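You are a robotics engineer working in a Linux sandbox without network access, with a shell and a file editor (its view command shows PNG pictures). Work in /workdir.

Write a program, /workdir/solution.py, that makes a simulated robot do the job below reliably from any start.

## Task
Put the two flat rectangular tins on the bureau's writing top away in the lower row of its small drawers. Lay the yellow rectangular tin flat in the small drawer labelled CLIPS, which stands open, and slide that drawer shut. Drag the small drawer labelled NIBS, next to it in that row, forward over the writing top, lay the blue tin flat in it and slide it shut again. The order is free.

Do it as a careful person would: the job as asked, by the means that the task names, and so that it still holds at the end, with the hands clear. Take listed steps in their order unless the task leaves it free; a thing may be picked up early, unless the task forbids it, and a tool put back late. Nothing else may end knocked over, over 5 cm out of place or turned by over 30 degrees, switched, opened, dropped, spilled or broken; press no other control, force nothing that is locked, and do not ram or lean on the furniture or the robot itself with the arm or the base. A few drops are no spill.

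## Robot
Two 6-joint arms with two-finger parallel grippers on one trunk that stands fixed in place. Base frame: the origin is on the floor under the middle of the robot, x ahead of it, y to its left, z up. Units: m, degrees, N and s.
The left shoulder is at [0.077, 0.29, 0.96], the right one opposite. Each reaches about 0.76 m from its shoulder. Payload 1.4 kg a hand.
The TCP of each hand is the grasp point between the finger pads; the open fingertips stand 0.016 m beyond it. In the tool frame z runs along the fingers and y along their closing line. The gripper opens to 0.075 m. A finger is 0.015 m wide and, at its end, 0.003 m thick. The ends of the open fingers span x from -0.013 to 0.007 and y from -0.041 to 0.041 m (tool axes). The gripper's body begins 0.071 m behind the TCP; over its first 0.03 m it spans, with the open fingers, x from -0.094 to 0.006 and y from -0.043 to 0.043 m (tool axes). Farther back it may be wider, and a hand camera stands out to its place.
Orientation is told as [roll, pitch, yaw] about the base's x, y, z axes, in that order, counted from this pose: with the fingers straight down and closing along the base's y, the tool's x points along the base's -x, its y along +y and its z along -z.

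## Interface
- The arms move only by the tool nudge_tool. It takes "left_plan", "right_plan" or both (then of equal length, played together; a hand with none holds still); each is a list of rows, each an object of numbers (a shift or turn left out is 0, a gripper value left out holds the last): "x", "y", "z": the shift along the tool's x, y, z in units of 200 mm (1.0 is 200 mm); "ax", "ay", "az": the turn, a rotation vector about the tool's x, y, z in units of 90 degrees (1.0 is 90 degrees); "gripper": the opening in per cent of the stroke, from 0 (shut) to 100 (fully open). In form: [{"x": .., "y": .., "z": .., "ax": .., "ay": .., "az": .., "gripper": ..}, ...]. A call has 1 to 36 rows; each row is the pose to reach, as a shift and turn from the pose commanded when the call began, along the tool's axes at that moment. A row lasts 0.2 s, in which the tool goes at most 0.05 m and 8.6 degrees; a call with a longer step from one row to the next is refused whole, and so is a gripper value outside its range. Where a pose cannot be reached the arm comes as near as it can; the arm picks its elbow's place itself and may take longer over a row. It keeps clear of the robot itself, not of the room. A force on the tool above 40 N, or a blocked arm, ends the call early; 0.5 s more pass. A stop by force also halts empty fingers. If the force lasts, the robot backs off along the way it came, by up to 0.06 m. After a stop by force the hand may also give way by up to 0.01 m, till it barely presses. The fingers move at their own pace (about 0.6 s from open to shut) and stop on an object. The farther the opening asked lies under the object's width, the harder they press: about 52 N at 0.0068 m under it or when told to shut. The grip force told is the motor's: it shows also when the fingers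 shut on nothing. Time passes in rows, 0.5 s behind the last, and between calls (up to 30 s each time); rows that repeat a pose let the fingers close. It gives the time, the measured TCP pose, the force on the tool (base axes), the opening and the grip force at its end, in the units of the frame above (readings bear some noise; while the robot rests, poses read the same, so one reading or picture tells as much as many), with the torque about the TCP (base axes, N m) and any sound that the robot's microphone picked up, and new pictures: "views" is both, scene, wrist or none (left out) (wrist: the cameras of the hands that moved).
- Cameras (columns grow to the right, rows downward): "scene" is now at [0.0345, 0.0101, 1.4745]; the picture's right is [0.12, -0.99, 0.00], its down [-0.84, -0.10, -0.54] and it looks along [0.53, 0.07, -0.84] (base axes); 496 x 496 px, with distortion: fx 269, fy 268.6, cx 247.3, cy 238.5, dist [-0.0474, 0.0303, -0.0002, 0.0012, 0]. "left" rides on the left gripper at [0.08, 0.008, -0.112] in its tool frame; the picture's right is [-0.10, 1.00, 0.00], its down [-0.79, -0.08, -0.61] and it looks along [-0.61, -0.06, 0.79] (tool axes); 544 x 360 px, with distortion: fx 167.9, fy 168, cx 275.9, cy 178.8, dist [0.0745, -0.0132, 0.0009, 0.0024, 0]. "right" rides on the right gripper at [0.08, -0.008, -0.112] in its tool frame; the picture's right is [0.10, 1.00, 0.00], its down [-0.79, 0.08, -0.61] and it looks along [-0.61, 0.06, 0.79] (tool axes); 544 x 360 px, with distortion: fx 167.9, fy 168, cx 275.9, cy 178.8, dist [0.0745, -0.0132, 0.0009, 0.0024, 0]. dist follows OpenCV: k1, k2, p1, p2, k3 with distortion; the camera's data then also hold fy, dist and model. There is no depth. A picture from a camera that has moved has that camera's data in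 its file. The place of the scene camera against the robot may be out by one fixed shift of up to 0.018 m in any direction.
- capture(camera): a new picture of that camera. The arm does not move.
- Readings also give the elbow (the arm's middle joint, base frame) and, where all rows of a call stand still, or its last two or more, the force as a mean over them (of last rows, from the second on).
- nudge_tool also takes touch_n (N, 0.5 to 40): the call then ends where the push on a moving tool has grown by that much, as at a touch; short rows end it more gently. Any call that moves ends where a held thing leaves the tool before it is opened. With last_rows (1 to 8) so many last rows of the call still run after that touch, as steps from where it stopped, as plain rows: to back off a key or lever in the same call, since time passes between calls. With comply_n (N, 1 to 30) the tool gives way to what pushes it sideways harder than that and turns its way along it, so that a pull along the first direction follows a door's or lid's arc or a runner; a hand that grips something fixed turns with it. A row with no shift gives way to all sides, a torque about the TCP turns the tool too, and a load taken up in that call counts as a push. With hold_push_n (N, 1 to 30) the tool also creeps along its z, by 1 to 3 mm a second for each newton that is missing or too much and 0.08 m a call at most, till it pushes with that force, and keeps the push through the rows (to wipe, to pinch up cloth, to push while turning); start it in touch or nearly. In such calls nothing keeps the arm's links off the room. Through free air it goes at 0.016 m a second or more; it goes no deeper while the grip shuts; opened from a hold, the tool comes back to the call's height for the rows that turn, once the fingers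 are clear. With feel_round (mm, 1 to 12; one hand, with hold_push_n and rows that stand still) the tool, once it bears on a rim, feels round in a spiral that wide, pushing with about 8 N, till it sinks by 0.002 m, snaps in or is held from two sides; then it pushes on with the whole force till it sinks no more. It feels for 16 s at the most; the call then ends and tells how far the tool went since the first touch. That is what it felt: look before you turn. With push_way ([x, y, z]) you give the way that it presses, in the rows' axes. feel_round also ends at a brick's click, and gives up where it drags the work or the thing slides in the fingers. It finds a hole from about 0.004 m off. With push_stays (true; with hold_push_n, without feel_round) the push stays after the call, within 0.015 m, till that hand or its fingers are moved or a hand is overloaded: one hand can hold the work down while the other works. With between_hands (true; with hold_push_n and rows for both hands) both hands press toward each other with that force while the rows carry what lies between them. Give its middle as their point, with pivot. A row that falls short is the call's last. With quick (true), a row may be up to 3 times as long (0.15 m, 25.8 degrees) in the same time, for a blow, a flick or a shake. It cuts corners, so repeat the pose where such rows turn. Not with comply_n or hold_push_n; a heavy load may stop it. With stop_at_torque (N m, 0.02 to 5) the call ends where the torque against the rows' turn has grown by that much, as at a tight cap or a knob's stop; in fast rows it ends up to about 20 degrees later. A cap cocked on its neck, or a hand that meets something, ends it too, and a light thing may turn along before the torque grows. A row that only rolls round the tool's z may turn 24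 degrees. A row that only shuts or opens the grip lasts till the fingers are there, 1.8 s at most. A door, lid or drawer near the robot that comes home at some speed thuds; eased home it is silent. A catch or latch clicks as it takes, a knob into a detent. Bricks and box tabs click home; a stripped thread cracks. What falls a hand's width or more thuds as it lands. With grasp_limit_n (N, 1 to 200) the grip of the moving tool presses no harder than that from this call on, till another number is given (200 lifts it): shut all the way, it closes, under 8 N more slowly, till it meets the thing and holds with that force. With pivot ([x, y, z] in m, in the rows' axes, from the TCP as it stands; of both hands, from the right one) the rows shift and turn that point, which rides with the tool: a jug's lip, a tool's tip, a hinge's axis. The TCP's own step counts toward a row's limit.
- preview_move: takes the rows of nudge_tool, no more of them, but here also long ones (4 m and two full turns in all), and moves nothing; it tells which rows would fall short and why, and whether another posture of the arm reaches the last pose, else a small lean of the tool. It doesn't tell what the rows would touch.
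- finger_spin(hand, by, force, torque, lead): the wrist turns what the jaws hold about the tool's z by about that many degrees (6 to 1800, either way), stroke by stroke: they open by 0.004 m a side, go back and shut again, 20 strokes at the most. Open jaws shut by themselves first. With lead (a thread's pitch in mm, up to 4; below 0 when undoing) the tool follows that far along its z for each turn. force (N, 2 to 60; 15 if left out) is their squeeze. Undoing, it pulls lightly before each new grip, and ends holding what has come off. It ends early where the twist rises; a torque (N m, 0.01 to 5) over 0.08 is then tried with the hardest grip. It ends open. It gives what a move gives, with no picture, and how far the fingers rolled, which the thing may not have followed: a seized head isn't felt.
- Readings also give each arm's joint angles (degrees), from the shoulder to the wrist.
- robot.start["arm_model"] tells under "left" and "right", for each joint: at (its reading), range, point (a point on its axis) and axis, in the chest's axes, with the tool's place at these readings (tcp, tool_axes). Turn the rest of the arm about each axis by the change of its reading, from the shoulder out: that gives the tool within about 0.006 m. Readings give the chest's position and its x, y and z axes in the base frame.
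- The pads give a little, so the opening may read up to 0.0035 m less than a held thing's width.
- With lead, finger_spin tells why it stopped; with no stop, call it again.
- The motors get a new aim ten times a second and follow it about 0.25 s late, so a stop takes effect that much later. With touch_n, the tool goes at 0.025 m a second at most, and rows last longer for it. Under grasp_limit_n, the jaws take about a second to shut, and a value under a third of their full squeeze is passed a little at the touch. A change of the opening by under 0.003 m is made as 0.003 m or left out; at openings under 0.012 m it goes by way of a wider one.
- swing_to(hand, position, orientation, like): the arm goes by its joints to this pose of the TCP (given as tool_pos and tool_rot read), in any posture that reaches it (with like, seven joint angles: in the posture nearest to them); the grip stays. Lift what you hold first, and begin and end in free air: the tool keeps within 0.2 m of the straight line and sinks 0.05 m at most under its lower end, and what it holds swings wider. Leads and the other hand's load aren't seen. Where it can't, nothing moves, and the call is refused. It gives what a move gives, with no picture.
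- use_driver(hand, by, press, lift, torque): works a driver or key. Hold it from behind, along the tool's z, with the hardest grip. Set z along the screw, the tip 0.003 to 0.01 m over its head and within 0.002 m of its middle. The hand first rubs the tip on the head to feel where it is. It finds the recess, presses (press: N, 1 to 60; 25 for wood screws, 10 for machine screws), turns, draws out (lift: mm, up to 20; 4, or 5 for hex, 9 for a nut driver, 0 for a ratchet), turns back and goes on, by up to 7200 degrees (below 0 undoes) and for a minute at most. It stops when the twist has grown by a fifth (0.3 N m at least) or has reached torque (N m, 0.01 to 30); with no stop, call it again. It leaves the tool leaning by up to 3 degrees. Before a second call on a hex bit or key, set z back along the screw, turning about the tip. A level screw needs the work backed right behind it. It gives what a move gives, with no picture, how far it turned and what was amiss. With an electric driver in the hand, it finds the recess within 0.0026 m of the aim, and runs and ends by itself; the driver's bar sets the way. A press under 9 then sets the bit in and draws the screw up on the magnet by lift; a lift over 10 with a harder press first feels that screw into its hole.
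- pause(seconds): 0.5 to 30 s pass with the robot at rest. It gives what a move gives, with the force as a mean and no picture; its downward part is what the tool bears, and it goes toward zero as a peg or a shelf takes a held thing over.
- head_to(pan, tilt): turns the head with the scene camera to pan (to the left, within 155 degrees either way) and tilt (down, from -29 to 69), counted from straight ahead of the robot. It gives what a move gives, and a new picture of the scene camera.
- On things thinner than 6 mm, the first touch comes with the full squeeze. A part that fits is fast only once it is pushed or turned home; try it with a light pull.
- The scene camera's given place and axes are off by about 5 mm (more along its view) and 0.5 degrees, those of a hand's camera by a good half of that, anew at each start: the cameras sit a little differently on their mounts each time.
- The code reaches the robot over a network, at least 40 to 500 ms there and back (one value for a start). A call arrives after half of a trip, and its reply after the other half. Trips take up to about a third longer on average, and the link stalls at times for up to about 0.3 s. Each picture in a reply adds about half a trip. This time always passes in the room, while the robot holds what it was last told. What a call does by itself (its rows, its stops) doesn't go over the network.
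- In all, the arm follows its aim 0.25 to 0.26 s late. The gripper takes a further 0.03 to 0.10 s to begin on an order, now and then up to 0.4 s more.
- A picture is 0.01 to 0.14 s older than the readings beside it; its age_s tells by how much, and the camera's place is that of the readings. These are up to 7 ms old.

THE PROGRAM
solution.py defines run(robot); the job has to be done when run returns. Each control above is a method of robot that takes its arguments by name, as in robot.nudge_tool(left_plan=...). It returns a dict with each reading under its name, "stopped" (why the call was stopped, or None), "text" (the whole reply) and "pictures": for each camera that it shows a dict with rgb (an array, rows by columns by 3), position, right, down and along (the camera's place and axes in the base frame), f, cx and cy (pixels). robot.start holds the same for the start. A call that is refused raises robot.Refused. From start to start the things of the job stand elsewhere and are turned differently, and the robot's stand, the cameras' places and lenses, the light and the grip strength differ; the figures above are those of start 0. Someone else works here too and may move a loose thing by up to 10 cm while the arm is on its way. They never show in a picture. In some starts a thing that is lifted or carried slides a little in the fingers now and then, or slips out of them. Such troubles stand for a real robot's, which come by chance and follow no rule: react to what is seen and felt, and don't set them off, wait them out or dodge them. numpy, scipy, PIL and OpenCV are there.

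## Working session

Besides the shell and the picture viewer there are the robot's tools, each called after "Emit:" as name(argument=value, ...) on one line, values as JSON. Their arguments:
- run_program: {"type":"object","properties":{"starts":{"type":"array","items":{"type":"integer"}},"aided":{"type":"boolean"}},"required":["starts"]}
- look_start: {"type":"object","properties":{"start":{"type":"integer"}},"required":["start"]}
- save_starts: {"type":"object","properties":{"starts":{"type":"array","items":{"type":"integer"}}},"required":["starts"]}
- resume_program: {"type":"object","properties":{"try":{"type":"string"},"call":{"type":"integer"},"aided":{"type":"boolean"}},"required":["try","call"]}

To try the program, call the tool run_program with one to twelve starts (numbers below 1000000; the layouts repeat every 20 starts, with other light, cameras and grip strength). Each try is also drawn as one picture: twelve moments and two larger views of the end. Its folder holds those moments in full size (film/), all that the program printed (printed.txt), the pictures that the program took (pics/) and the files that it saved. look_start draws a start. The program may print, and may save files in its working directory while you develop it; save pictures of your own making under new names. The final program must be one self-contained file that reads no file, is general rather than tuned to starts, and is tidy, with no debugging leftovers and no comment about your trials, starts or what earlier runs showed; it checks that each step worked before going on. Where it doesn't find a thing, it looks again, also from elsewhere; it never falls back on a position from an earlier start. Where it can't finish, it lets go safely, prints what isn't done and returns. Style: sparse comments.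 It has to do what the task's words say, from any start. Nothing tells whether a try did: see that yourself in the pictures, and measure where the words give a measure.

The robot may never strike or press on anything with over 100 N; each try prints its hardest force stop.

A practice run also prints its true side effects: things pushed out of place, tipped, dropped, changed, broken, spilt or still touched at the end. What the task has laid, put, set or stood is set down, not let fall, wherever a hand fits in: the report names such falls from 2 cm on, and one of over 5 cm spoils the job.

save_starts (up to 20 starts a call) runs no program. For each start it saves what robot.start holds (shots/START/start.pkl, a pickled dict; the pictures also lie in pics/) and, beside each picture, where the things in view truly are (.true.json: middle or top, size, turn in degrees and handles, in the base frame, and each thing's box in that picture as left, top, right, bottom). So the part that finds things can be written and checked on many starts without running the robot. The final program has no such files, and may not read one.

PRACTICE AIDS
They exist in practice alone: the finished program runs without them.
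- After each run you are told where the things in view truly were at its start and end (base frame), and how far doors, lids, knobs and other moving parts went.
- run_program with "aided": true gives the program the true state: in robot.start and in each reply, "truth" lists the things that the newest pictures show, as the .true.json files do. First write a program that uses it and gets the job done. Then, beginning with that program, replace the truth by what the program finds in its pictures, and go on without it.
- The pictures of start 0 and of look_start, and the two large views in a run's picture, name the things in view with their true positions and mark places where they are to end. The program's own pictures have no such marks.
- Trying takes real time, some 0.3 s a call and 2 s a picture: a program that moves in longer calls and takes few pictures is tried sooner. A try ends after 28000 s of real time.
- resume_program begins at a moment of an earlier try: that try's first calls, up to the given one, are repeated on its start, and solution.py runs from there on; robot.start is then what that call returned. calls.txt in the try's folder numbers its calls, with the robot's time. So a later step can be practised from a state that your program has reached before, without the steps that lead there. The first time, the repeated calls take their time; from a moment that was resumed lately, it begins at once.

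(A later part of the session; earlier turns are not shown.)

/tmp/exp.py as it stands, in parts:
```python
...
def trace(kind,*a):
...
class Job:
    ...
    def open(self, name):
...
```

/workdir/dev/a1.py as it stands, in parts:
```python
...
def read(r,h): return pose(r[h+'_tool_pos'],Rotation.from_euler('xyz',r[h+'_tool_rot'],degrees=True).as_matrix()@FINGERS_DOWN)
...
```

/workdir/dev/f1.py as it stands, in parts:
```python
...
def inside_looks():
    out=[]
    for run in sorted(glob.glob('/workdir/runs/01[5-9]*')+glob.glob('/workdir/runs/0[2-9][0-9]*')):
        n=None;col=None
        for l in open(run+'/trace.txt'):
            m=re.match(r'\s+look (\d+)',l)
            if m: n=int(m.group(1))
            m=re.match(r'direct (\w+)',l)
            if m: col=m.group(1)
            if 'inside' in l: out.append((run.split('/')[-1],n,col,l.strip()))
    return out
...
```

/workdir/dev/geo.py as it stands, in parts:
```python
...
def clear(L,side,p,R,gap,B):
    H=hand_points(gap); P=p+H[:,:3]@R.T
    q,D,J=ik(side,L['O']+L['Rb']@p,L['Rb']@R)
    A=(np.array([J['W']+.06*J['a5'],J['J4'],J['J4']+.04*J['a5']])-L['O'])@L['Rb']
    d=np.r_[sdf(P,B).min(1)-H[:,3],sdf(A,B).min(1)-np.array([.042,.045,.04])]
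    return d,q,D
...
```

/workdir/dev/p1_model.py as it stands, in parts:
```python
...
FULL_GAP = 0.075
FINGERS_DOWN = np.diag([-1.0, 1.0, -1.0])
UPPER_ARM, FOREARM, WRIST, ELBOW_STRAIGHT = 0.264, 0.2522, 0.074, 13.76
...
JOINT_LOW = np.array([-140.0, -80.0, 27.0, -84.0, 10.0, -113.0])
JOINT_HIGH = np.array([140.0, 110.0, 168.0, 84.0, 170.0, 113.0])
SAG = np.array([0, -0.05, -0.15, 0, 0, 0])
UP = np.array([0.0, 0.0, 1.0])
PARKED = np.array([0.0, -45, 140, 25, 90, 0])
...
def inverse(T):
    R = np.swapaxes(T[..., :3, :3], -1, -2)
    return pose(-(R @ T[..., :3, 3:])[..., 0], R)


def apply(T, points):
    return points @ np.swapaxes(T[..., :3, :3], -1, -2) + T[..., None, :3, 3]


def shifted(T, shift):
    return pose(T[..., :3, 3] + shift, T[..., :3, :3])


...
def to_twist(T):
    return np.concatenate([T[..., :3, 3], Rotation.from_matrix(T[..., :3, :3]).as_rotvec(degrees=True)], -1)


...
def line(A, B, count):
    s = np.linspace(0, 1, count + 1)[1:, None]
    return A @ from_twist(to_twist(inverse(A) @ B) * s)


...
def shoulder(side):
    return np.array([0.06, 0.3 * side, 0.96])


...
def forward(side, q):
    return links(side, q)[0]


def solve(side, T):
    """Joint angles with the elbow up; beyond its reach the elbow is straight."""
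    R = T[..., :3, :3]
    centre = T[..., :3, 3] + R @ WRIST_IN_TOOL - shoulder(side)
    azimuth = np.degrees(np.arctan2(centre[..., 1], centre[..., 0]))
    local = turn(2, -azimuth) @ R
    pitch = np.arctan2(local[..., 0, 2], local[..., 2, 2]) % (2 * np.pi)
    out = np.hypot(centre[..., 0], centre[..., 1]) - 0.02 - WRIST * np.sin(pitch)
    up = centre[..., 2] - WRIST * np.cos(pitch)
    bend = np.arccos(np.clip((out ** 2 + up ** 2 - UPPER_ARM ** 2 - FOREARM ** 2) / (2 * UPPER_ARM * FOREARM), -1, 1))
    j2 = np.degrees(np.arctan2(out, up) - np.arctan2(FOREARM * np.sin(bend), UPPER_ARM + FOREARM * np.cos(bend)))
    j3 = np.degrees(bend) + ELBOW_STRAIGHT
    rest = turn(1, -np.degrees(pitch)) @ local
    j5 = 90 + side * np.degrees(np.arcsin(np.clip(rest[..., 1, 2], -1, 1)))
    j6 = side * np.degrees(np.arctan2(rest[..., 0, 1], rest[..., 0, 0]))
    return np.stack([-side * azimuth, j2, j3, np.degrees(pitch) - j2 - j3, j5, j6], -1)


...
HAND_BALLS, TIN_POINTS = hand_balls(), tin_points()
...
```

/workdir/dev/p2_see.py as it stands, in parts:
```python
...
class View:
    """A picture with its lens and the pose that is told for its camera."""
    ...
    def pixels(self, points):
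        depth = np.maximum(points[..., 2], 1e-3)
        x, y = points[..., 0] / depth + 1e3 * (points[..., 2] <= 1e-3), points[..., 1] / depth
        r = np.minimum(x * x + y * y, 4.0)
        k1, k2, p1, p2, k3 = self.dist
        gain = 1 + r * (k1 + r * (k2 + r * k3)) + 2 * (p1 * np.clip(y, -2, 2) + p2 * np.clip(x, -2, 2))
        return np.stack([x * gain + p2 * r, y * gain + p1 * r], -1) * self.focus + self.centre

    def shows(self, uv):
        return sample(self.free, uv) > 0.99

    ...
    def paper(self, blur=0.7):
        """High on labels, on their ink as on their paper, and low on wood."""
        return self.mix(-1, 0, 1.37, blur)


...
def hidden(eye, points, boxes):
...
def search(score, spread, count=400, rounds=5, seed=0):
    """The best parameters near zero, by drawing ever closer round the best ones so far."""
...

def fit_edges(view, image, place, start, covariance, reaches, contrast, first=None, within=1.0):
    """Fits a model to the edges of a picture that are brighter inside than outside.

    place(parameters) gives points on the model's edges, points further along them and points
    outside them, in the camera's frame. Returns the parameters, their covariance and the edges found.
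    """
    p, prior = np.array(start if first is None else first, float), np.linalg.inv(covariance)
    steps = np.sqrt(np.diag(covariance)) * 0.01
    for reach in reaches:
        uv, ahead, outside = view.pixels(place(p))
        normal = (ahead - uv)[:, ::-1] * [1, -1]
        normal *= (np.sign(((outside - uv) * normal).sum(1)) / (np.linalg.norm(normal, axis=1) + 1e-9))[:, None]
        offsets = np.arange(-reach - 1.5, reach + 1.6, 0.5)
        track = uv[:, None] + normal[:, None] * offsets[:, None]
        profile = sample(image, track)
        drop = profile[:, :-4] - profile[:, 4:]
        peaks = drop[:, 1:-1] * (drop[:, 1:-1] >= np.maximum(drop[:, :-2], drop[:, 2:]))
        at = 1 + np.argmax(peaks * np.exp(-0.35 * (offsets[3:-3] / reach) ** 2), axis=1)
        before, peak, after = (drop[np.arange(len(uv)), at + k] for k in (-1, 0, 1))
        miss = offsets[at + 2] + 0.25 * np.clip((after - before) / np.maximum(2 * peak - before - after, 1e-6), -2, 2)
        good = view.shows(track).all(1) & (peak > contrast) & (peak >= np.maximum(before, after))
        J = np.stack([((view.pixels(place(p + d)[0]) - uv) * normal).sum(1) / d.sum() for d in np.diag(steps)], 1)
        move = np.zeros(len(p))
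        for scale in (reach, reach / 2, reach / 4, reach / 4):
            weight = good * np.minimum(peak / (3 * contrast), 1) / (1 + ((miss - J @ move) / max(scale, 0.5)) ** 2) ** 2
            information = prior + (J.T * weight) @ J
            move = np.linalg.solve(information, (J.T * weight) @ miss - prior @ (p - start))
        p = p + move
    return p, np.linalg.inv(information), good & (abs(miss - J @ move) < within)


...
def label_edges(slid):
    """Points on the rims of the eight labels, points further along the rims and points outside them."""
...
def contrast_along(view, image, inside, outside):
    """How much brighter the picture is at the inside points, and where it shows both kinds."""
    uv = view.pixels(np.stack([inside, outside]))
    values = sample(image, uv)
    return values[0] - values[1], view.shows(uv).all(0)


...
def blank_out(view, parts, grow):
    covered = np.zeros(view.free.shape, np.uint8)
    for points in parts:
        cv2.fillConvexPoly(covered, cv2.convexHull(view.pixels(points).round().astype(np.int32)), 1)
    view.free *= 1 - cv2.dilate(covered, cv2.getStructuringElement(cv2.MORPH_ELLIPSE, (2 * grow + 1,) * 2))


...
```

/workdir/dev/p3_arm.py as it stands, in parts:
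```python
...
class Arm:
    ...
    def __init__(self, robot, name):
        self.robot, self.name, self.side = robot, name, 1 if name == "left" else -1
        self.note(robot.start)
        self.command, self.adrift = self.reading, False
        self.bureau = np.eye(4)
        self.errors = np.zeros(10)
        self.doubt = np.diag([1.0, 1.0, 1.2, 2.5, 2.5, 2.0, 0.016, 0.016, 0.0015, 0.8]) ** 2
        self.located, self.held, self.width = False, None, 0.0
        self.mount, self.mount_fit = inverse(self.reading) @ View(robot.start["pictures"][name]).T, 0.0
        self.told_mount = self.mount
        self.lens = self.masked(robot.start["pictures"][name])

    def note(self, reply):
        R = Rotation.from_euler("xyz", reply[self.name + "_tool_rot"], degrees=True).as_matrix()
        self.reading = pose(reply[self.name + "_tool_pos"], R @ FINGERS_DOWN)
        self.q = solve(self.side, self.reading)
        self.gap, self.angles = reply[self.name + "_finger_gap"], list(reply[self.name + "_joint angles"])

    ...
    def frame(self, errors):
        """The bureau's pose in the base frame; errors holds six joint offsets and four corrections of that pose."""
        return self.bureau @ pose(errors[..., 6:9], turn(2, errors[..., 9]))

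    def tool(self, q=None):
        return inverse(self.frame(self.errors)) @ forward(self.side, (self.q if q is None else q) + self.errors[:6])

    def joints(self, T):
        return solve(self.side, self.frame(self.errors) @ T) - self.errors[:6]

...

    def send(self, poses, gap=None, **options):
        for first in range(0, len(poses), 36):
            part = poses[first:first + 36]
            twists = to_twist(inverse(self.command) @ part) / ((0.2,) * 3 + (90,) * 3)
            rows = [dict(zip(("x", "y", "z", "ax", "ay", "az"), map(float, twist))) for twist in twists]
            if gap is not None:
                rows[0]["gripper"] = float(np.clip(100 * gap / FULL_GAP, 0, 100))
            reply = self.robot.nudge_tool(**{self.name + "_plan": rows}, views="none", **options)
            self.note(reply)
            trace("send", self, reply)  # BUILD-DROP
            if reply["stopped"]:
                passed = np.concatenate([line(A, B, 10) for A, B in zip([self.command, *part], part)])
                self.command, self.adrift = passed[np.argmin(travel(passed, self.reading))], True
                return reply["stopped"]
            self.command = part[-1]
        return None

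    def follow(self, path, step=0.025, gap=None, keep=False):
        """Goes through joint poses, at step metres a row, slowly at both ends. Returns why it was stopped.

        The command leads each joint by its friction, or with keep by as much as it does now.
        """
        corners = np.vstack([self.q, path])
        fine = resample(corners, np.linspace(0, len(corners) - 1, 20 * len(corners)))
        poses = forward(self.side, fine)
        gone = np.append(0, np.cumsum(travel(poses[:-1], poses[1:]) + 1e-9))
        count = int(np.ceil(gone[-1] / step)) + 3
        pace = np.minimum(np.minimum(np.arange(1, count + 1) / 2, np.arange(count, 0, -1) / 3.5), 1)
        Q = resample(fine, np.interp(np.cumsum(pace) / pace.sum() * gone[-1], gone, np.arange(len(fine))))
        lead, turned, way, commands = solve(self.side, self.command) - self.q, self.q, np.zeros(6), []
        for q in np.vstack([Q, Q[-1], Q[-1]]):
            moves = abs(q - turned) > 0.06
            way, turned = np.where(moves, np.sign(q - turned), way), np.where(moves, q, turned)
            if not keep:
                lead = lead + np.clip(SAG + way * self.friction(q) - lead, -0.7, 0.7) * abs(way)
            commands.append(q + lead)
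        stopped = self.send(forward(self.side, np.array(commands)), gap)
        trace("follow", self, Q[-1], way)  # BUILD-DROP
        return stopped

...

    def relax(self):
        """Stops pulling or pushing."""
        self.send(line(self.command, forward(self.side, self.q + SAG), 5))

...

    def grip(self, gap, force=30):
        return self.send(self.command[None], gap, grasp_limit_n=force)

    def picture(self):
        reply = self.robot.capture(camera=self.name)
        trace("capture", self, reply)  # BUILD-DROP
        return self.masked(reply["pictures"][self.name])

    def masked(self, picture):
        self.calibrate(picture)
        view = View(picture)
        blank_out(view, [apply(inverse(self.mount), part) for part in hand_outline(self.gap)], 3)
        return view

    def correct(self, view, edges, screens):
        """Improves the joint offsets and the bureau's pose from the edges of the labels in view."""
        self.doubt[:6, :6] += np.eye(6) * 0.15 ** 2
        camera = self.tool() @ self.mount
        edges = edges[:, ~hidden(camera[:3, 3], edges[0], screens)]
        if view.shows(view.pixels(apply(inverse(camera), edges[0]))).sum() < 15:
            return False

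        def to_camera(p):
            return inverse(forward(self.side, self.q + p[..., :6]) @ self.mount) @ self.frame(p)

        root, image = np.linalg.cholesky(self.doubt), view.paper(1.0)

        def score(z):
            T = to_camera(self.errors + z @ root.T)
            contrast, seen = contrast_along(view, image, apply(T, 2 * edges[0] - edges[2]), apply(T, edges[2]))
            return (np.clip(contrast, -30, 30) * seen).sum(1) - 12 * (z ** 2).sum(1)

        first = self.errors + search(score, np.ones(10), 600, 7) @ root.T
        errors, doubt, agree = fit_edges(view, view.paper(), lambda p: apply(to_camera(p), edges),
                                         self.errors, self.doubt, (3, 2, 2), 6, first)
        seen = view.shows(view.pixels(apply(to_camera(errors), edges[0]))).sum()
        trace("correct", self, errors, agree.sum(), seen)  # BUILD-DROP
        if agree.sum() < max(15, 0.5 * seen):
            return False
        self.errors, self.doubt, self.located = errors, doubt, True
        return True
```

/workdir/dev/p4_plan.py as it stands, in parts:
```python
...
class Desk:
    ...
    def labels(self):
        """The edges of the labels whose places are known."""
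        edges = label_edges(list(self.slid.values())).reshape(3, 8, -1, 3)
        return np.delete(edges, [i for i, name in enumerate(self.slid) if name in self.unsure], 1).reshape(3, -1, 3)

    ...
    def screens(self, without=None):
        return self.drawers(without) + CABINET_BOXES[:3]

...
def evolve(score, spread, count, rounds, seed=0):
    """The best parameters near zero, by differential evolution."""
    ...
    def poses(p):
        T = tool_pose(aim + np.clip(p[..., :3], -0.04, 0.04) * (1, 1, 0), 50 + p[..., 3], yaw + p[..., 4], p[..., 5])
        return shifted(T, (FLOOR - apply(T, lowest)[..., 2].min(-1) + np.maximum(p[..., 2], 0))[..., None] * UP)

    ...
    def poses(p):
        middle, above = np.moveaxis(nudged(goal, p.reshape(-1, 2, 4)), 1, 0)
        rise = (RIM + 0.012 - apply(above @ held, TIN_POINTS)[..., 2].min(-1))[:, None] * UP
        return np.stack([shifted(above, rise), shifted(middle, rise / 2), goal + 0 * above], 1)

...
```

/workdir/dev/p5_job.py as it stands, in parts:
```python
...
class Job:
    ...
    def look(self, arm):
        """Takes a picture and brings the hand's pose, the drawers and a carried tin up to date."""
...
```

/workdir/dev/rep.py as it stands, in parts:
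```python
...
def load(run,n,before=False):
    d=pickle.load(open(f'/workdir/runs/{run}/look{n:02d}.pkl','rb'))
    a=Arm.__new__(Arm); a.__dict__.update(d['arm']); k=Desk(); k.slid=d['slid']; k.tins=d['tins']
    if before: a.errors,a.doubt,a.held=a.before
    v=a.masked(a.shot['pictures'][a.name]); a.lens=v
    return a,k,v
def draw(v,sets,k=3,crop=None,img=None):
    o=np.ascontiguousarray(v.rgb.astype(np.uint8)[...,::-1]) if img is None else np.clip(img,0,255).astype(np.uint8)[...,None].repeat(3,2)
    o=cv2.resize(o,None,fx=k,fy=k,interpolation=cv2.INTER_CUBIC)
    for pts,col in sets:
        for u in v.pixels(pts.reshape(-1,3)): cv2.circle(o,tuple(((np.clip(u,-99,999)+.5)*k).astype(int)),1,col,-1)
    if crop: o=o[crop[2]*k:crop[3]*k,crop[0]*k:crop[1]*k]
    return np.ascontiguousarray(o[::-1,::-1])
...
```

View /tmp/m.png

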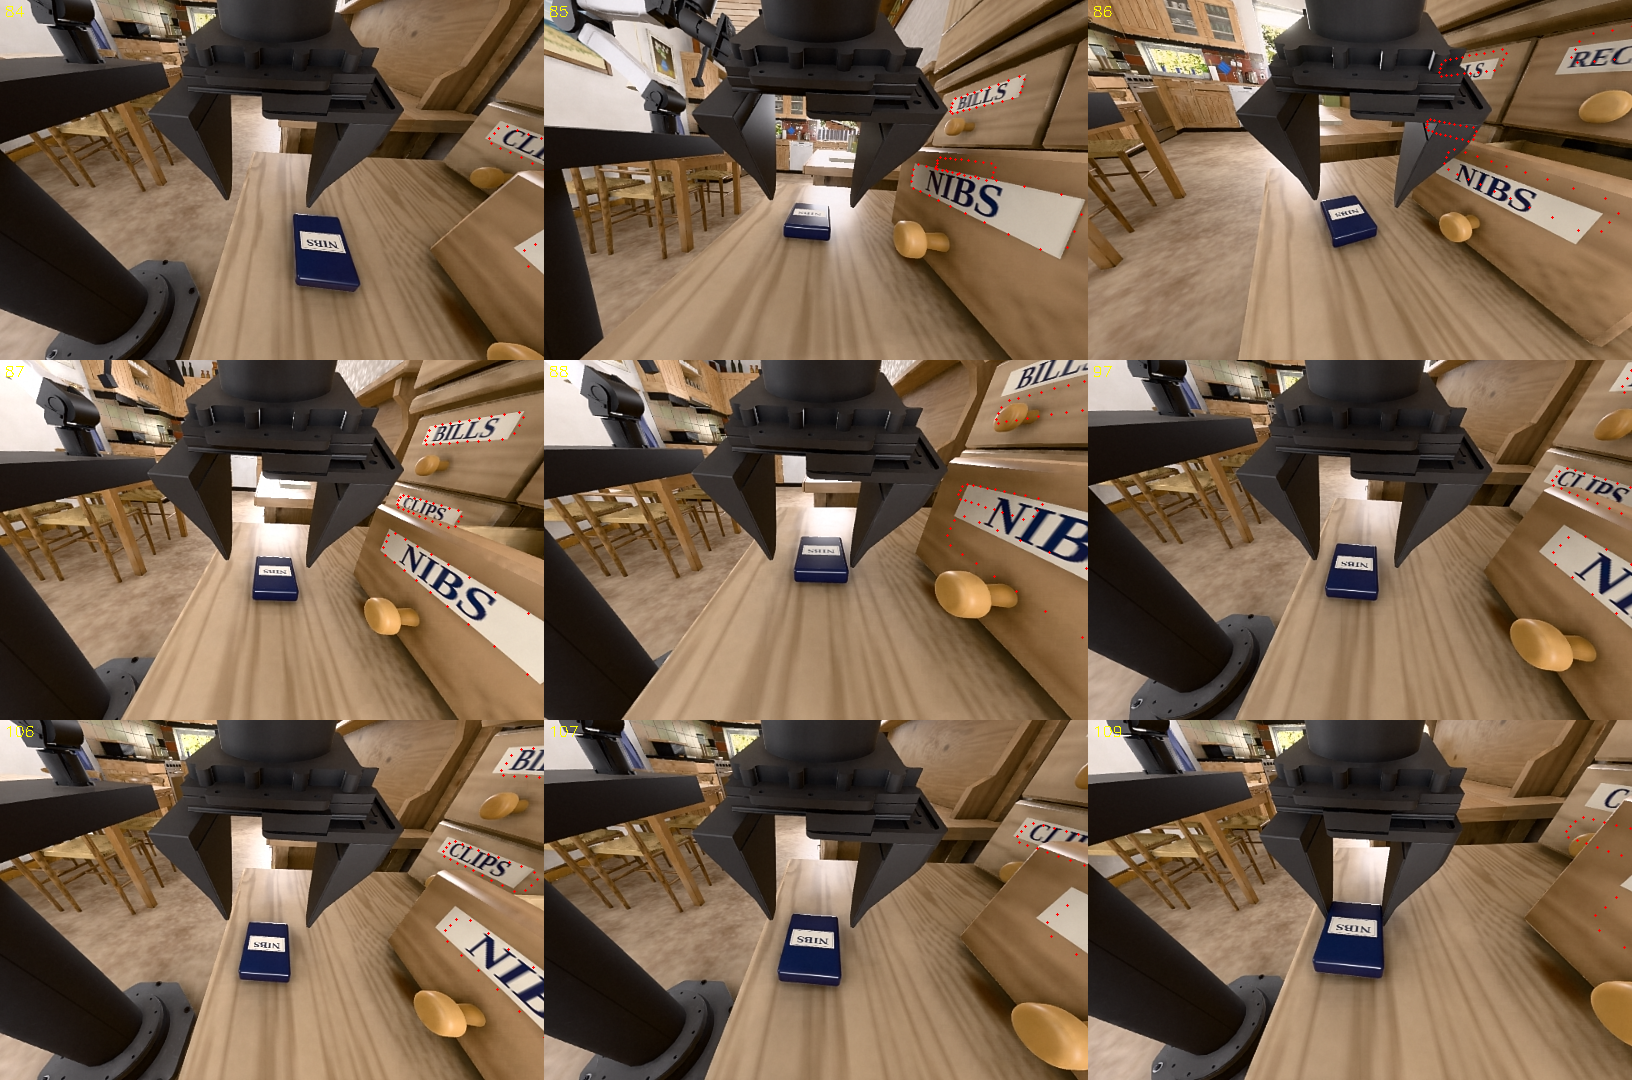

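```bash
cd /workdir/dev; cat > g5.py <<'E'
from rep import *
import glob,os
for run in sys.argv[1:]:
  L=[]
  for n in sorted(int(os.path.basename(f)[4:-4]) for f in glob.glob(f'../runs/{run}/look*.pkl')):
    d=pickle.load(open(f'../runs/{run}/look{n:02d}.pkl','rb'))['arm']
    v=View(d['shot']['pictures'][d['name']]); T=v.T@inverse(d['told_mount'])
    dq=solve(d['side'],T)-d['q']; m=np.linalg.norm((T-d['reading'])[:3,3])*1000; L.append(m)
    if m>2: print(run,n,'%.1f'%m,(T-d['reading'])[:3,3]*1000,d['q'].round(),dq)
  print(np.percentile(L,[50,75,90]))
E
python3 g5.py 015_start12 015_start19 015_start1
```

```text
015_start12 86 7.0 [4.9 1.6 4.8] [ 19.  62.  44.  59.  77. -44.] [-0.   0.3 -1.5  0.2 -0.1 -0.1]
015_start12 109 5.1 [-2.3 -1.2 -4.4] [ 25.  77.  18.  81.  81. -65.] [-0.   2.7 -4.4  2.7 -0.  -0.1]
015_start12 113 5.8 [-2.5 -2.  -4.8] [ 25.  58.  38.  65.  85. -65.] [-0.1  0.5 -0.   0.7 -0.1 -0.1]
[0.7 0.9 1.2]
[1.4 1.6 1.7]
[0.6 0.9 1.1]
```

```bash
cd /workdir/dev; cat > g6.py <<'E'
from rep import *
import p3_arm
ims=[]
for n in (84,86,88,106,107,109):
    a,d,v=load('015_start12',n)
    e0=np.array([-0.6,0.2,-0.1,-2.4,-4.4,0.9,.0065,.0104,-.0003,0]); a.errors=e0.copy()
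    edges=d.labels(); edges=edges[:,~hidden((a.tool()@a.mount)[:3,3],edges[0],d.screens())]; image=v.paper(1.0)
    def score(z):
        p=e0+np.pad(z,((0,0),(0,4)))
        T=inverse(forward(a.side,a.q+p[...,:6])@a.mount)@a.frame(p)
        c,s=contrast_along(v,image,apply(T,2*edges[0]-edges[2]),apply(T,edges[2]))
        return (np.clip(c,-30,30)*s).sum(1)-6*abs(z).sum(1)
    best=max((evolve(score,np.ones(6)*1.5,150,60,s) for s in range(4)),key=lambda z:score(z[None])[0])
    T0=a.tool(); a.errors[:6]+=best
    print(n,best,score(best[None]),score(np.zeros((1,6))),(a.tool()-T0)[:3,3]*1000)
    C=inverse(a.tool()@a.mount)
    o=draw(v,[(apply(C,label_edges(list(d.slid.values()))[0]),(0,0,255))],1); cv2.putText(o,f'{n}',(4,16),0,.5,(0,255,255),1); ims.append(o)
cv2.imwrite('/tmp/m.png',np.vstack([np.hstack(ims[i:i+3]) for i in range(0,6,3)]))
E
python3 g6.py; grep -B4 "look 8[468] " ../runs/015_start12/trace.txt | grep " r t" | sed 's/ \+/ /g' | cut -c1-200; grep -n "" ../runs/015_start12/calls.txt | sed -n '240,275p' | cut -c1-80 | paste - - - 
```

```text
84 [-0.3  0.   0.   0.1  0.6 -0.3] [532.1] [355.9] [ 2.  -4.5 -0.2]
86 [-0.1 -0.8 -0.  -0.   0.   0. ] [1014.6] [105.4] [ 2.1 -0.7  7.1]
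88 [-0.7  0.3  1.   1.7  1.5 -0. ] [869.] [-255.3] [ -7.4 -13.7  -8.7]
106 [-1.2 -1.   0.1  3.   0.1 -1.3] [1460.2] [971.3] [ -5.  -14.4   8.1]
107 [-1.1 -0.5  0.1  1.7 -0.9 -1.1] [558.7] [358.7] [-1.8 -9.4  4.2]
109 [-0.7 -4.9 -0.3  2.7  1.7 -2. ] [312.2] [35.9] [  6.8 -10.6  45.4]
 r t455 at [-244.8 90.1 833. ] err [ 0.6 -1.3 -0.3] q [ 27. 69. 30. 77. 81. -64.] dq [-0.1 -0.1 0.2 -0.1 0.1 -0. ] -+-+-- F [3.2, 2.0, 0.2] gap 0.066
 r t469 at [-204.5 41.9 827.1] err [-6.1 -2.6 -6.3] q [ 19. 62. 44. 59. 77. -44.] dq [-0.1 -0.1 1.5 0.1 -0. 0. ] +-+-++ F [-7.4, -3.1, -2.8] gap 0.066
 r t479 at [-197.9 50.7 817.5] err [ 3.3 -0.3 6.5] q [ 19. 79. 14. 79. 71. -69.] dq [-0.1 -0.7 0. -0.3 0.1 -0.1] ++-++- F [0.0, -0.1, 1.7] gap 0.066
 r t480 at [-202.5 51.2 806.4] err [-1.4 0.2 -4.6] q [ 19. 78. 18. 77. 71. -69.] dq [ 0.2 -1.7 4.4 -2.3 0.3 -0.1] 000000 F [2.6, -0.1, 0.0] gap 0.066
 r t482 at [-200.7 51.6 814. ] err [0.4 0.7 3. ] q [ 19. 77. 17. 78. 71. -69.] dq [ 0.1 -2.1 3.6 -1.8 0.2 -0.1] 000000 F [-4.8, -1.0, 1.6] gap 0.066
240:240 428.6 s capture	241:241 432.7 s nudge_tool	242:242 432.9 s capture
243:243 436.9 s nudge_tool	244:244 437.1 s capture	245:245 441.1 s nudge_tool
246:246 441.3 s capture	247:247 445.1 s nudge_tool	248:248 445.4 s capture
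249:249 449.2 s nudge_tool	250:250 449.4 s capture	251:251 454.6 s nudge_tool
252:252 454.8 s capture	253:253 456.3 s nudge_tool	254:254 458.7 s nudge_tool
255:255 461.9 s nudge_tool	256:256 462.1 s capture	257:257 463.8 s nudge_tool
258:258 466.1 s nudge_tool	259:259 469.1 s nudge_tool	260:260 469.3 s capture
261:261 470.6 s nudge_tool	262:262 472.9 s nudge_tool	263:263 475.9 s nudge_tool
264:264 476.1 s capture	265:265 478.8 s nudge_tool	266:266 480.3 s nudge_tool
267:267 481.8 s nudge_tool	268:268 482.0 s capture	269:269 483.2 s nudge_tool
270:270 485.6 s nudge_tool	271:271 490.3 s nudge_tool	272:272 491.4 s nudge_tool
273:273 491.6 s capture	274:274 492.9 s nudge_tool	275:275 495.2 s nudge_tool
```

View /tmp/m.png

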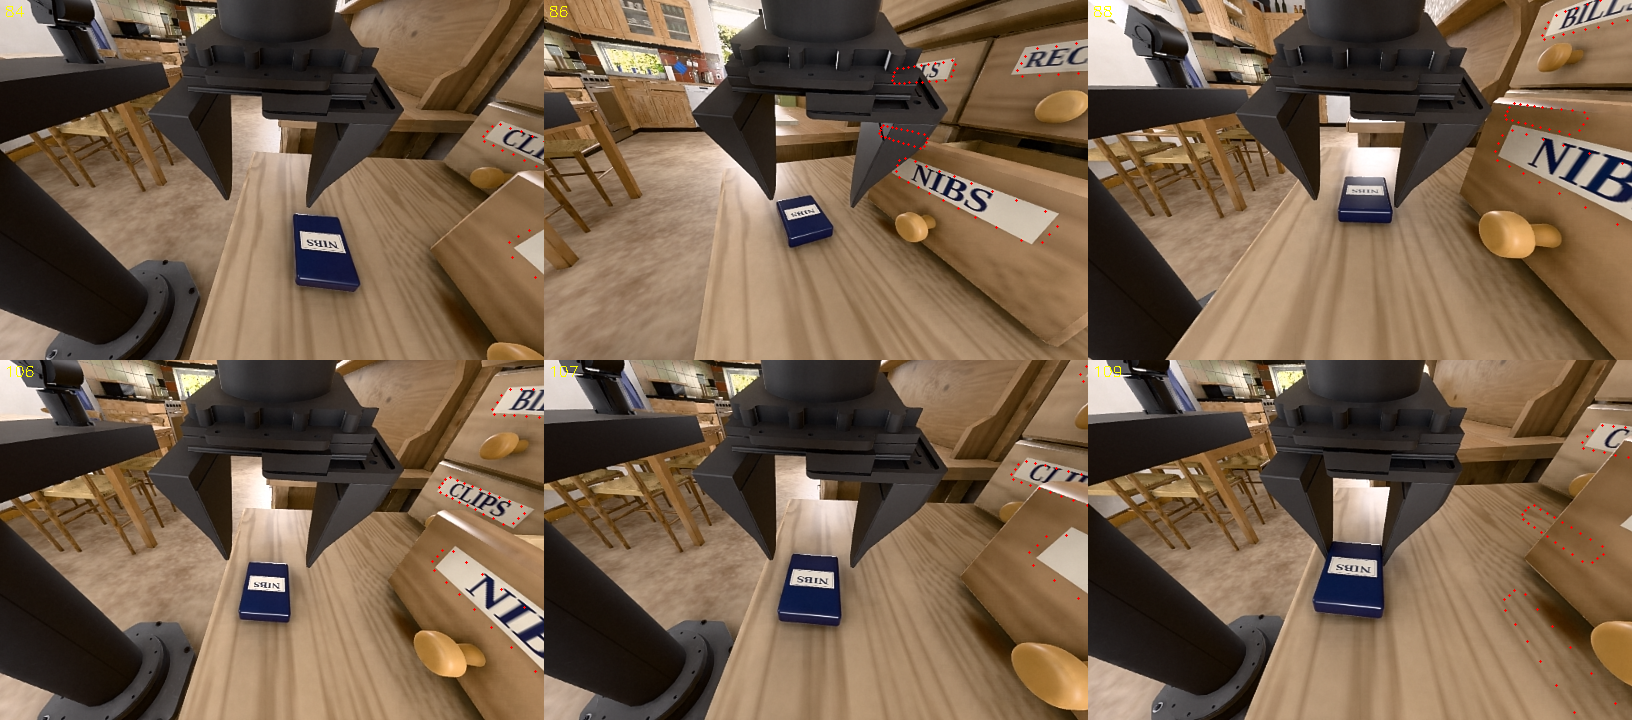

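```bash
cd /workdir/dev; cat > g7.py <<'E'
from g2 import *
import re
W={}
for run in {o[0] for o in out}:
    way={}
    for l in open(f'../runs/{run}/trace.txt'):
        m=re.match(r'\s+([lr]) t\d+ .*\] ([-+0]{6}) F',l)
        if m:
            w=np.array(['-0+'.index(c)-1 for c in m.group(2)],float); old=way.get(m.group(1),np.zeros(6))
            way[m.group(1)]=np.where(w==0,old if w.any() else 0,w); last=m.group(1)
        m=re.match(r'\s+look (\d+)',l)
        if m: W[run,int(m.group(1))]=way[last]
for key in sorted({(o[0],o[2]) for o in out}):
    D=[(W[o[0],o[1]],o[4][:6]) for o in out if (o[0],o[2])==key and o[5] and o[6][0]>0.8*o[6][1] and o[6][0]>50]
    w,e=np.array(D).transpose(1,0,2); s=''
    for j in range(6):
        a,b=e[w[:,j]>0,j],e[w[:,j]<0,j]
        if len(a)>1 and len(b)>1: s+=' j%d %+.2f(sd %.2f)'%(j+1,(a.mean()-b.mean())/2,np.r_[a-a.mean(),b-b.mean()].std())
    print(key,len(D),s)
E
python3 g7.py; grep -B1 swing ../runs/015_start12/calls.txt ../runs/016_start0/calls.txt
```

```text
('015_start1', 'right') 59  j1 -0.07(sd 0.08) j2 +0.00(sd 0.07) j3 -0.01(sd 0.07) j4 -0.04(sd 0.18) j5 -0.07(sd 0.17) j6 -0.02(sd 0.12)
('015_start12', 'left') 5  j1 -0.04(sd 0.04)
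('015_start12', 'right') 34  j1 -0.12(sd 0.14) j2 -0.00(sd 0.13) j3 +0.03(sd 0.12) j4 +0.11(sd 0.39) j5 -0.10(sd 0.30) j6 +0.08(sd 0.33)
('015_start19', 'right') 55  j1 -0.15(sd 0.10) j2 -0.06(sd 0.09) j3 +0.02(sd 0.10) j4 -0.02(sd 0.25) j5 +0.02(sd 0.20) j6 -0.05(sd 0.26)
../runs/015_start12/calls.txt-196 347.8 s nudge_tool
../runs/015_start12/calls.txt:197 348.7 s swing_to
--
../runs/015_start12/calls.txt-317 564.5 s nudge_tool
../runs/015_start12/calls.txt:318 565.4 s swing_to
--
../runs/015_start12/calls.txt-371 667.7 s nudge_tool
../runs/015_start12/calls.txt:372 668.6 s swing_to
--
../runs/016_start0/calls.txt-16 46.8 s nudge_tool
../runs/016_start0/calls.txt:17 48.0 s swing_to
```

```bash
cd /workdir/dev; mkdir -p bak3; cp p*.py bak3/; python3 - <<'E'
import re
def sub(f,a,b,n=1):
    s=open(f).read(); assert s.count(a)>=1,(f,a); open(f,'w').write(s.replace(a,b) if n==0 else s.replace(a,b,n))
sub('p1_model.py','''def solve(side, T):
    """Joint angles with the elbow up; beyond its reach the elbow is straight."""''','''def solve(side, T, least_elbow=ELBOW_STRAIGHT):
    """Joint angles with the elbow up; a pose that is too far away is drawn in toward the shoulder."""''')
sub('p1_model.py','''    j2 = np.degrees(np.arctan2(out, up)''','''    bend = np.maximum(bend, np.radians(least_elbow - ELBOW_STRAIGHT))
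    j2 = np.degrees(np.arctan2(out, up)''')
sub('p1_model.py','''UP = np.array''','''PLAY = np.array([0.25, 0.15, 0.15, 0.45, 0.45, 0.35, 0, 0, 0, 0])
UP = np.array''')

sub('p3_arm.py','''        self.command, self.adrift = self.reading, False
''','''        self.command = self.reading
''')
sub('p3_arm.py','''        self.errors = np.zeros(10)
''','''        self.errors, self.steady = np.zeros(10), np.zeros(10)
''')
sub('p3_arm.py','''    def joints(self, T):
        return solve(self.side, self.frame(self.errors) @ T) - self.errors[:6]''','''    def joints(self, T, least_elbow=ELBOW_STRAIGHT):
        return solve(self.side, self.frame(self.errors) @ T, least_elbow) - self.errors[:6]''')
s=open('p3_arm.py').read()
a=s.index('    def send('); b=s.index('    def follow(')
s=s[:a]+'''    def within_reach(self, T):
        return forward(self.side, np.clip(solve(self.side, T, 20), JOINT_LOW - (7, 7, 24, 3, 7, 4), JOINT_HIGH + 3))

    def send(self, poses, gap=None, **options):
        """Commands the poses row by row. Returns why the arm did not get through them, or None."""
        for first in range(0, len(poses), 36):
            part = self.within_reach(poses[first:first + 36])
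            twists = to_twist(inverse(self.command) @ part) / ((0.2,) * 3 + (90,) * 3)
            rows = [dict(zip(("x", "y", "z", "ax", "ay", "az"), map(float, twist))) for twist in twists]
            if gap is not None:
                rows[0]["gripper"] = float(np.clip(100 * gap / FULL_GAP, 0, 100))
            reply = self.robot.nudge_tool(**{self.name + "_plan": rows}, views="none", **options)
            self.note(reply)
            trace("send", self, reply)  # BUILD-DROP
            if reply["stopped"] or "out of reach" in reply["text"]:
                self.resync()
                return reply["stopped"] or "a pose was out of reach"
            self.command = part[-1]
        return None

    def resync(self):
        """Makes the commanded pose known again after a call has been cut short."""
        self.command = self.within_reach(self.reading)
        angles = Rotation.from_matrix(self.command[:3, :3] @ FINGERS_DOWN).as_euler("xyz", degrees=True)
        with suppress(self.robot.Refused):
            self.note(self.robot.swing_to(hand=self.name, position=self.command[:3, 3].tolist(),
                                          orientation=angles.tolist(), like=self.angles))

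'''+s[b:]
a=s.index('    def relax('); b=s.index('    def grip(')
s=s[:a]+'''    def press(self, sign, force):
        """Creeps into the bureau or out of it until the force has grown by so much. Returns whether it has."""
        steps = np.cumsum(np.linspace(0.0008, 0.0026, 36))[:, None] * sign * self.frame(self.errors)[:3, 0]
        stopped = self.send(shifted(self.command, steps), touch_n=force)
        trace("follow", self, self.q, np.zeros(6))  # BUILD-DROP
        return stopped is not None

    def relax(self):
        """Stops pulling or pushing."""
        self.send(line(self.command, forward(self.side, self.q + SAG), 5))

'''+s[b:]
a=s.index('    def picture('); b=s.index('    def masked(')
s=s[:a]+'''    def picture(self):
        """A picture from the hand's camera, taken at rest."""
        for _ in range(3):
            reply = self.robot.capture(camera=self.name)
            picture = reply["pictures"][self.name]
            if np.linalg.norm((self.reading @ self.told_mount)[:3, 3] - picture["position"]) < 0.003:
                break
            trace("  still moving")  # BUILD-DROP
            self.note(self.robot.pause(seconds=0.5))
        trace("capture", self, reply)  # BUILD-DROP
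        return self.masked(picture)

'''+s[b:]
a=s.index('    def correct(')
s=s[:a]+'''    def correct(self, view, edges, screens):
        """Improves the joint offsets and the bureau's pose from the edges of the labels in view.

        The offsets are a steady part plus some play that differs from look to look.
        """
        camera = self.tool() @ self.mount
        edges = edges[:, ~hidden(camera[:3, 3], edges[0], screens)]
        if view.shows(view.pixels(apply(inverse(camera), edges[0]))).sum() < 15:
            return False

        def to_camera(p):
            return inverse(forward(self.side, self.q + p[..., :6]) @ self.mount) @ self.frame(p)

        prior = self.doubt + np.diag(PLAY ** 2)
        root, image = np.linalg.cholesky(prior), view.paper(1.0)

        def score(z):
            T = to_camera(self.steady + z @ root.T)
            contrast, seen = contrast_along(view, image, apply(T, 2 * edges[0] - edges[2]), apply(T, edges[2]))
            return (np.clip(contrast, -30, 30) * seen).sum(1) - 12 * (z ** 2).sum(1)

        first = self.steady + search(score, np.ones(10), 600, 7) @ root.T
        errors, doubt, agree = fit_edges(view, view.paper(), lambda p: apply(to_camera(p), edges),
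                                         self.steady, prior, (3, 2, 2), 6, first)
        seen = view.shows(view.pixels(apply(to_camera(errors), edges[0]))).sum()
        trace("correct", self, errors, agree.sum(), seen)  # BUILD-DROP
        if agree.sum() < max(15, 0.5 * seen):
            return False
        gain = self.doubt @ np.linalg.inv(prior)
        self.errors, self.steady = errors, self.steady + gain @ (errors - self.steady)
        self.doubt, self.located = self.doubt - gain @ (prior - doubt) @ gain.T, True
        return True
'''
open('p3_arm.py','w').write(s)
E
cat > h1.py <<'E'
# replay the looks with the new filter
from rep import *
import glob,os,p3_arm
from multiprocessing import Pool
def go(run):
    st={}; res=[]; p3_arm.trace=lambda k,arm,e,n,seen: res.append((int(n),int(seen))); out=[]; keep={}
    for n in sorted(int(os.path.basename(f)[4:-4]) for f in glob.glob(f'../runs/{run}/look*.pkl')):
        a,d,v=load(run,n); old=a.tool()
        T=v.T@inverse(a.told_mount)
        if np.linalg.norm((T-a.reading)[:3,3])>.003: a.q=solve(a.side,T)
        if a.held is not None: blank_out(v,[apply(inverse(a.mount)@a.held,TIN_POINTS)],5)
        a.errors,a.steady,a.doubt=st.get(a.name,(np.zeros(10),np.zeros(10),np.diag([1.0, 1.0, 1.2, 2.5, 2.5, 2.0, 0.016, 0.016, 0.0015, 0.8]) ** 2))
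        res.clear(); ok=a.correct(v,d.labels(),d.screens()); st[a.name]=a.errors,a.steady,a.doubt; keep[n]=a.errors
        out.append((n,ok,res[:],(a.tool()-old)[:3,3]*1000))
    pickle.dump(keep,open(f'/tmp/err_{run}.pkl','wb'))
    return out
if __name__=='__main__':
  for run,out in zip(sys.argv[1:],Pool(2).map(go,sys.argv[1:])):
    print(run,len(out),'ok',sum(o[1] for o in out),'agree',np.mean([o[2][0][0]/max(o[2][0][1],1) for o in out if o[2]]).round(3),'rms diff',np.sqrt(np.mean([o[3]**2 for o in out],0)))
    for o in out:
        if not o[1] or abs(o[3]).max()>4: print('  ',*o)
E
python3 h1.py 015_start12 015_start19 015_start1
```

```text
015_start12 136 ok 82 agree 0.881 rms diff [0.8 0.9 1. ]
   4 False [] [ 0.1  0.2 -0. ]
   5 False [] [ 0.2  0.2 -0. ]
   6 False [] [ 0.1  0.2 -0. ]
   7 False [] [ 0.1  0.1 -0. ]
   8 False [] [ 0.1  0.  -0. ]
   9 False [] [ 0.1  0.1 -0. ]
   10 False [] [ 0.2  0.1 -0. ]
   11 False [(11, 15)] [ 0.2  0.2 -0. ]
   14 False [(10, 16)] [-0.2  0.2  0.2]
   15 False [] [-0.2  0.1  0.2]
   16 False [] [-0.2  0.2  0.2]
   17 False [(13, 16)] [-1.3 -1.1 -0.5]
   20 False [] [-0.1  0.2  0.2]
   21 False [] [-0.1  0.2  0.2]
   22 False [] [-0.1  0.2  0.2]
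   23 False [(12, 15)] [-0.1  0.2  0.2]
   26 False [] [-0.2  0.   0.1]
   27 False [] [-0.2  0.   0.1]
   28 False [] [-0.2  0.1  0.1]
   29 False [(12, 16)] [-0.1  0.   0.2]
   32 False [] [-0.2  0.2  0.1]
   33 False [] [-0.3  0.2  0.1]
   34 False [] [-0.2  0.2  0.1]
   35 False [(12, 15)] [-0.2  0.2  0.1]
   36 False [(13, 14)] [-0.2  0.2  0.1]
   38 False [] [-0.5  0.2  0.2]
   39 False [] [-0.5  0.2  0.2]
   40 False [] [-0.4  0.2  0.2]
   41 False [] [-0.4  0.2  0.2]
   44 False [] [-0.7  0.3  0.4]
   45 False [] [-0.8  0.3  0.4]
   46 False [] [-0.7  0.3  0.4]
   47 False [(13, 16)] [-0.6  0.3  0.4]
   49 False [(13, 14)] [-0.8  0.4  0.4]
   50 False [] [-0.9  0.4  0.4]
   51 False [] [-0.9  0.4  0.4]
   52 False [] [-0.8  0.4  0.4]
   53 False [(11, 15)] [-0.7  0.4  0.4]
   70 False [] [-0.6 -0.3  0.2]
   71 False [] [-0.6 -0.3  0.2]
   84 False [] [ 1.5  0.6 -2.5]
   86 True [(25, 34)] [4.6 1.2 4.5]
   88 False [(2, 34)] [-0.1 -0.1 -0.3]
   97 False [(13, 28)] [-1.1  0.6  0.3]
   98 False [] [-1.   0.5  0.3]
   99 False [(9, 17)] [ 0.3 -2.1  0.9]
   100 False [(13, 27)] [ 0.4 -2.6  1. ]
   101 False [(17, 42)] [ 0.9 -2.9  1.6]
   104 False [] [-0.6 -0.5  0.4]
   106 False [(16, 49)] [-0.1  1.3  0.3]
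   107 False [(8, 19)] [0.  1.4 0.3]
   108 False [] [-0.   1.4  0.3]
   109 False [] [-2.6  0.1 -4.3]
   111 True [(70, 81)] [ 3.1 -6.6  5.4]
   113 False [(0, 59)] [-3.1 -2.1 -4.8]
   127 False [] [-0.1  0.1  0. ]
015_start19 76 ok 72 agree 0.924 rms diff [1.  0.5 0.4]
   16 False [] [ 0.9 -0.1 -0.1]
   17 False [] [ 0.9 -0.2 -0.2]
   18 False [] [ 0.9 -0.2 -0.2]
   19 False [] [ 0.9 -0.2 -0.1]
   21 True [(37, 56)] [ 5.1 -1.2  0.3]
015_start1 77 ok 74 agree 0.943 rms diff [0.3 0.4 0.4]
   24 False [] [-0.2  0.1 -0.3]
   25 False [] [-0.2  0.1 -0.4]
   27 False [(14, 14)] [ 0.  -0.4  0.1]
```

```bash
cd /workdir/dev; cat > g8.py <<'E'
from rep import *
E=pickle.load(open('/tmp/err_015_start12.pkl','rb')); ims=[]
for n in (97,99,100,101,102,106):
    a,d,v=load('015_start12',n); a.errors=E[n]; C=inverse(a.tool()@a.mount); print(n,a.errors,d.slid)
    o=draw(v,[(apply(C,label_edges(list(d.slid.values()))[0]),(0,0,255))],2,(0,272,0,360)); cv2.putText(o,f'{n}',(4,16),0,.5,(0,255,255),1); ims.append(o[100:600])
cv2.imwrite('/tmp/m.png',np.vstack([np.hstack(ims[i:i+3]) for i in range(0,6,3)]))
E
python3 g8.py
```

```text
97 [-0.9  0.   0.2 -2.5 -4.2  1.   0.   0.   0.   0.1] {'CLIPS': 0.00043952601767857614, 'NIBS': 0.11131977751405367}
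99 [-0.9  0.   0.2 -2.5 -4.2  1.   0.   0.   0.   0.1] {'CLIPS': 0.00043952601767857614, 'NIBS': 0.11131977751405367}
100 [-0.9  0.   0.2 -2.5 -4.2  1.   0.   0.   0.   0.1] {'CLIPS': 0.0007353466494705642, 'NIBS': 0.11131977751405367}
101 [-0.9  0.   0.2 -2.5 -4.2  1.   0.   0.   0.   0.1] {'CLIPS': 0.0012651442967322687, 'NIBS': 0.11119804803750237}
102 [-0.7  0.1  0.2 -2.3 -4.3  0.9  0.   0.   0.   0.1] {'CLIPS': 0.0008417348952260534, 'NIBS': 0.11133718702332054}
106 [-0.5 -0.1  0.1 -2.7 -4.4  1.2  0.   0.   0.   0.1] {'CLIPS': 0.0008795440791662991, 'NIBS': 0.11064083908198803}
```

View /tmp/m.png

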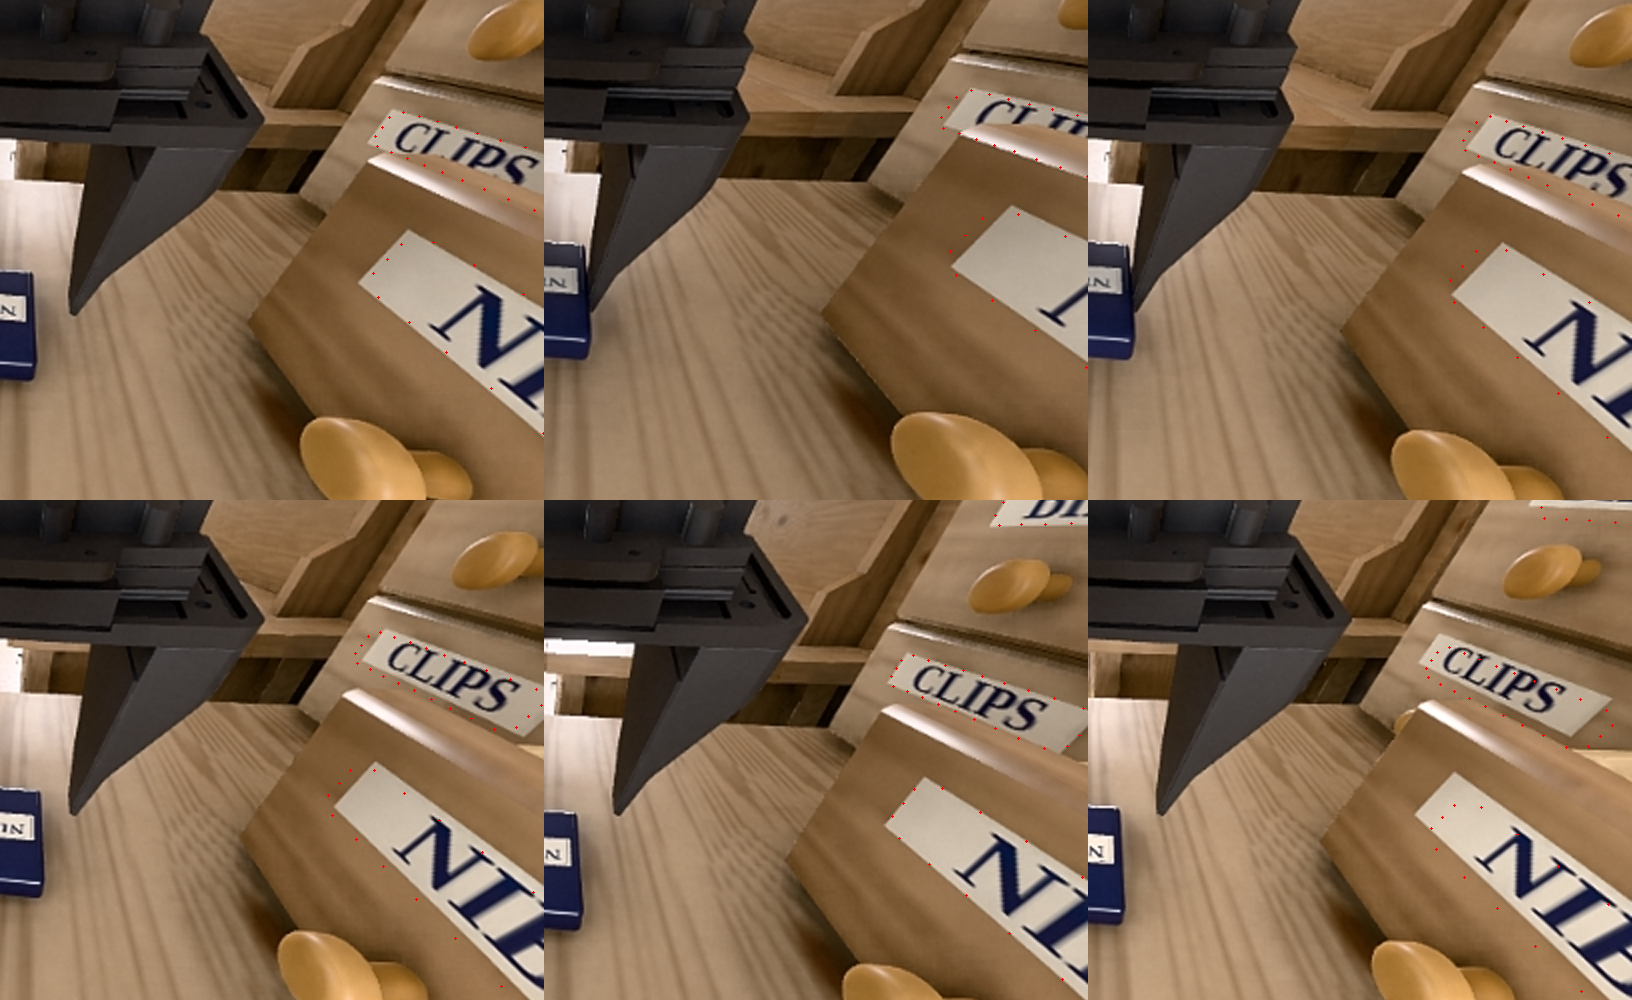

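```bash
cd /workdir/dev; cat > ed.py <<'E'
def sub(f,a,b):
    s=open(f).read(); assert s.count(a)==1,(f,s.count(a),a); open(f,'w').write(s.replace(a,b))
def cut(f,a,b,new):
    s=open(f).read(); i=s.index(a); j=len(s) if b is None else s.index(b,i); open(f,'w').write(s[:i]+new+s[j:])
E
python3 - <<'E'
from ed import *
sub('p2_see.py','first=None, within=1.0):','first=None, slack=0.0):')
sub('p2_see.py','''    outside them, in the camera's frame. Returns the parameters, their covariance and the edges found.
''','''    outside them, in the camera's frame. Reaches count in pixels, or in slack metres where that is more.
    Returns the parameters, their covariance and the edges found.
''')
sub('p2_see.py','''        uv, ahead, outside = view.pixels(place(p))
''','''        points = place(p)
        uv, ahead, outside = view.pixels(points)
        unit = np.maximum(slack * view.focus[0] / np.maximum(points[0, :, 2:], 0.04), 1)
''')
sub('p2_see.py','track = uv[:, None] + normal[:, None] * offsets[:, None]','track = uv[:, None] + (normal * unit)[:, None] * offsets[:, None]')
sub('p2_see.py','- uv) * normal).sum(1) / d.sum()','- uv) * normal / unit).sum(1) / d.sum()')
sub('p2_see.py','< within)','< 1)')
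sub('p3_arm.py','self.steady, prior, (3, 2, 2), 6, first)','self.steady, prior, (4, 3, 2, 2), 6, first, 0.001)')
E
python3 h1.py 015_start12 015_start19 015_start1 | grep -v "False \[\]"
```

```text
015_start12 136 ok 87 agree 0.924 rms diff [0.8 1.3 1.1]
   11 False [(14, 14)] [ 0.2  0.2 -0. ]
   14 False [(10, 16)] [-0.2  0.2  0.2]
   23 False [(14, 14)] [-0.1  0.2  0.2]
   29 False [(14, 15)] [-0.1  0.1  0.2]
   35 False [(14, 15)] [-0.2  0.2  0.1]
   36 False [(13, 14)] [-0.2  0.2  0.1]
   86 True [(28, 31)] [ 4.9 -1.7  4.6]
   88 False [(2, 34)] [-0.4 -0.3 -0.1]
   106 True [(44, 47)] [-0.7 -4.3 -2. ]
   107 False [(11, 16)] [-0.5 -4.3 -1.9]
   111 True [(70, 81)] [ 3.2 -6.7  5.4]
   113 False [(0, 59)] [-3.1 -2.4 -4.8]
015_start19 76 ok 72 agree 0.935 rms diff [1.  0.5 0.4]
   21 True [(46, 56)] [ 5.  -1.2  0.2]
015_start1 77 ok 74 agree 0.943 rms diff [0.3 0.4 0.4]
   27 False [(14, 14)] [ 0.  -0.4  0.2]
```

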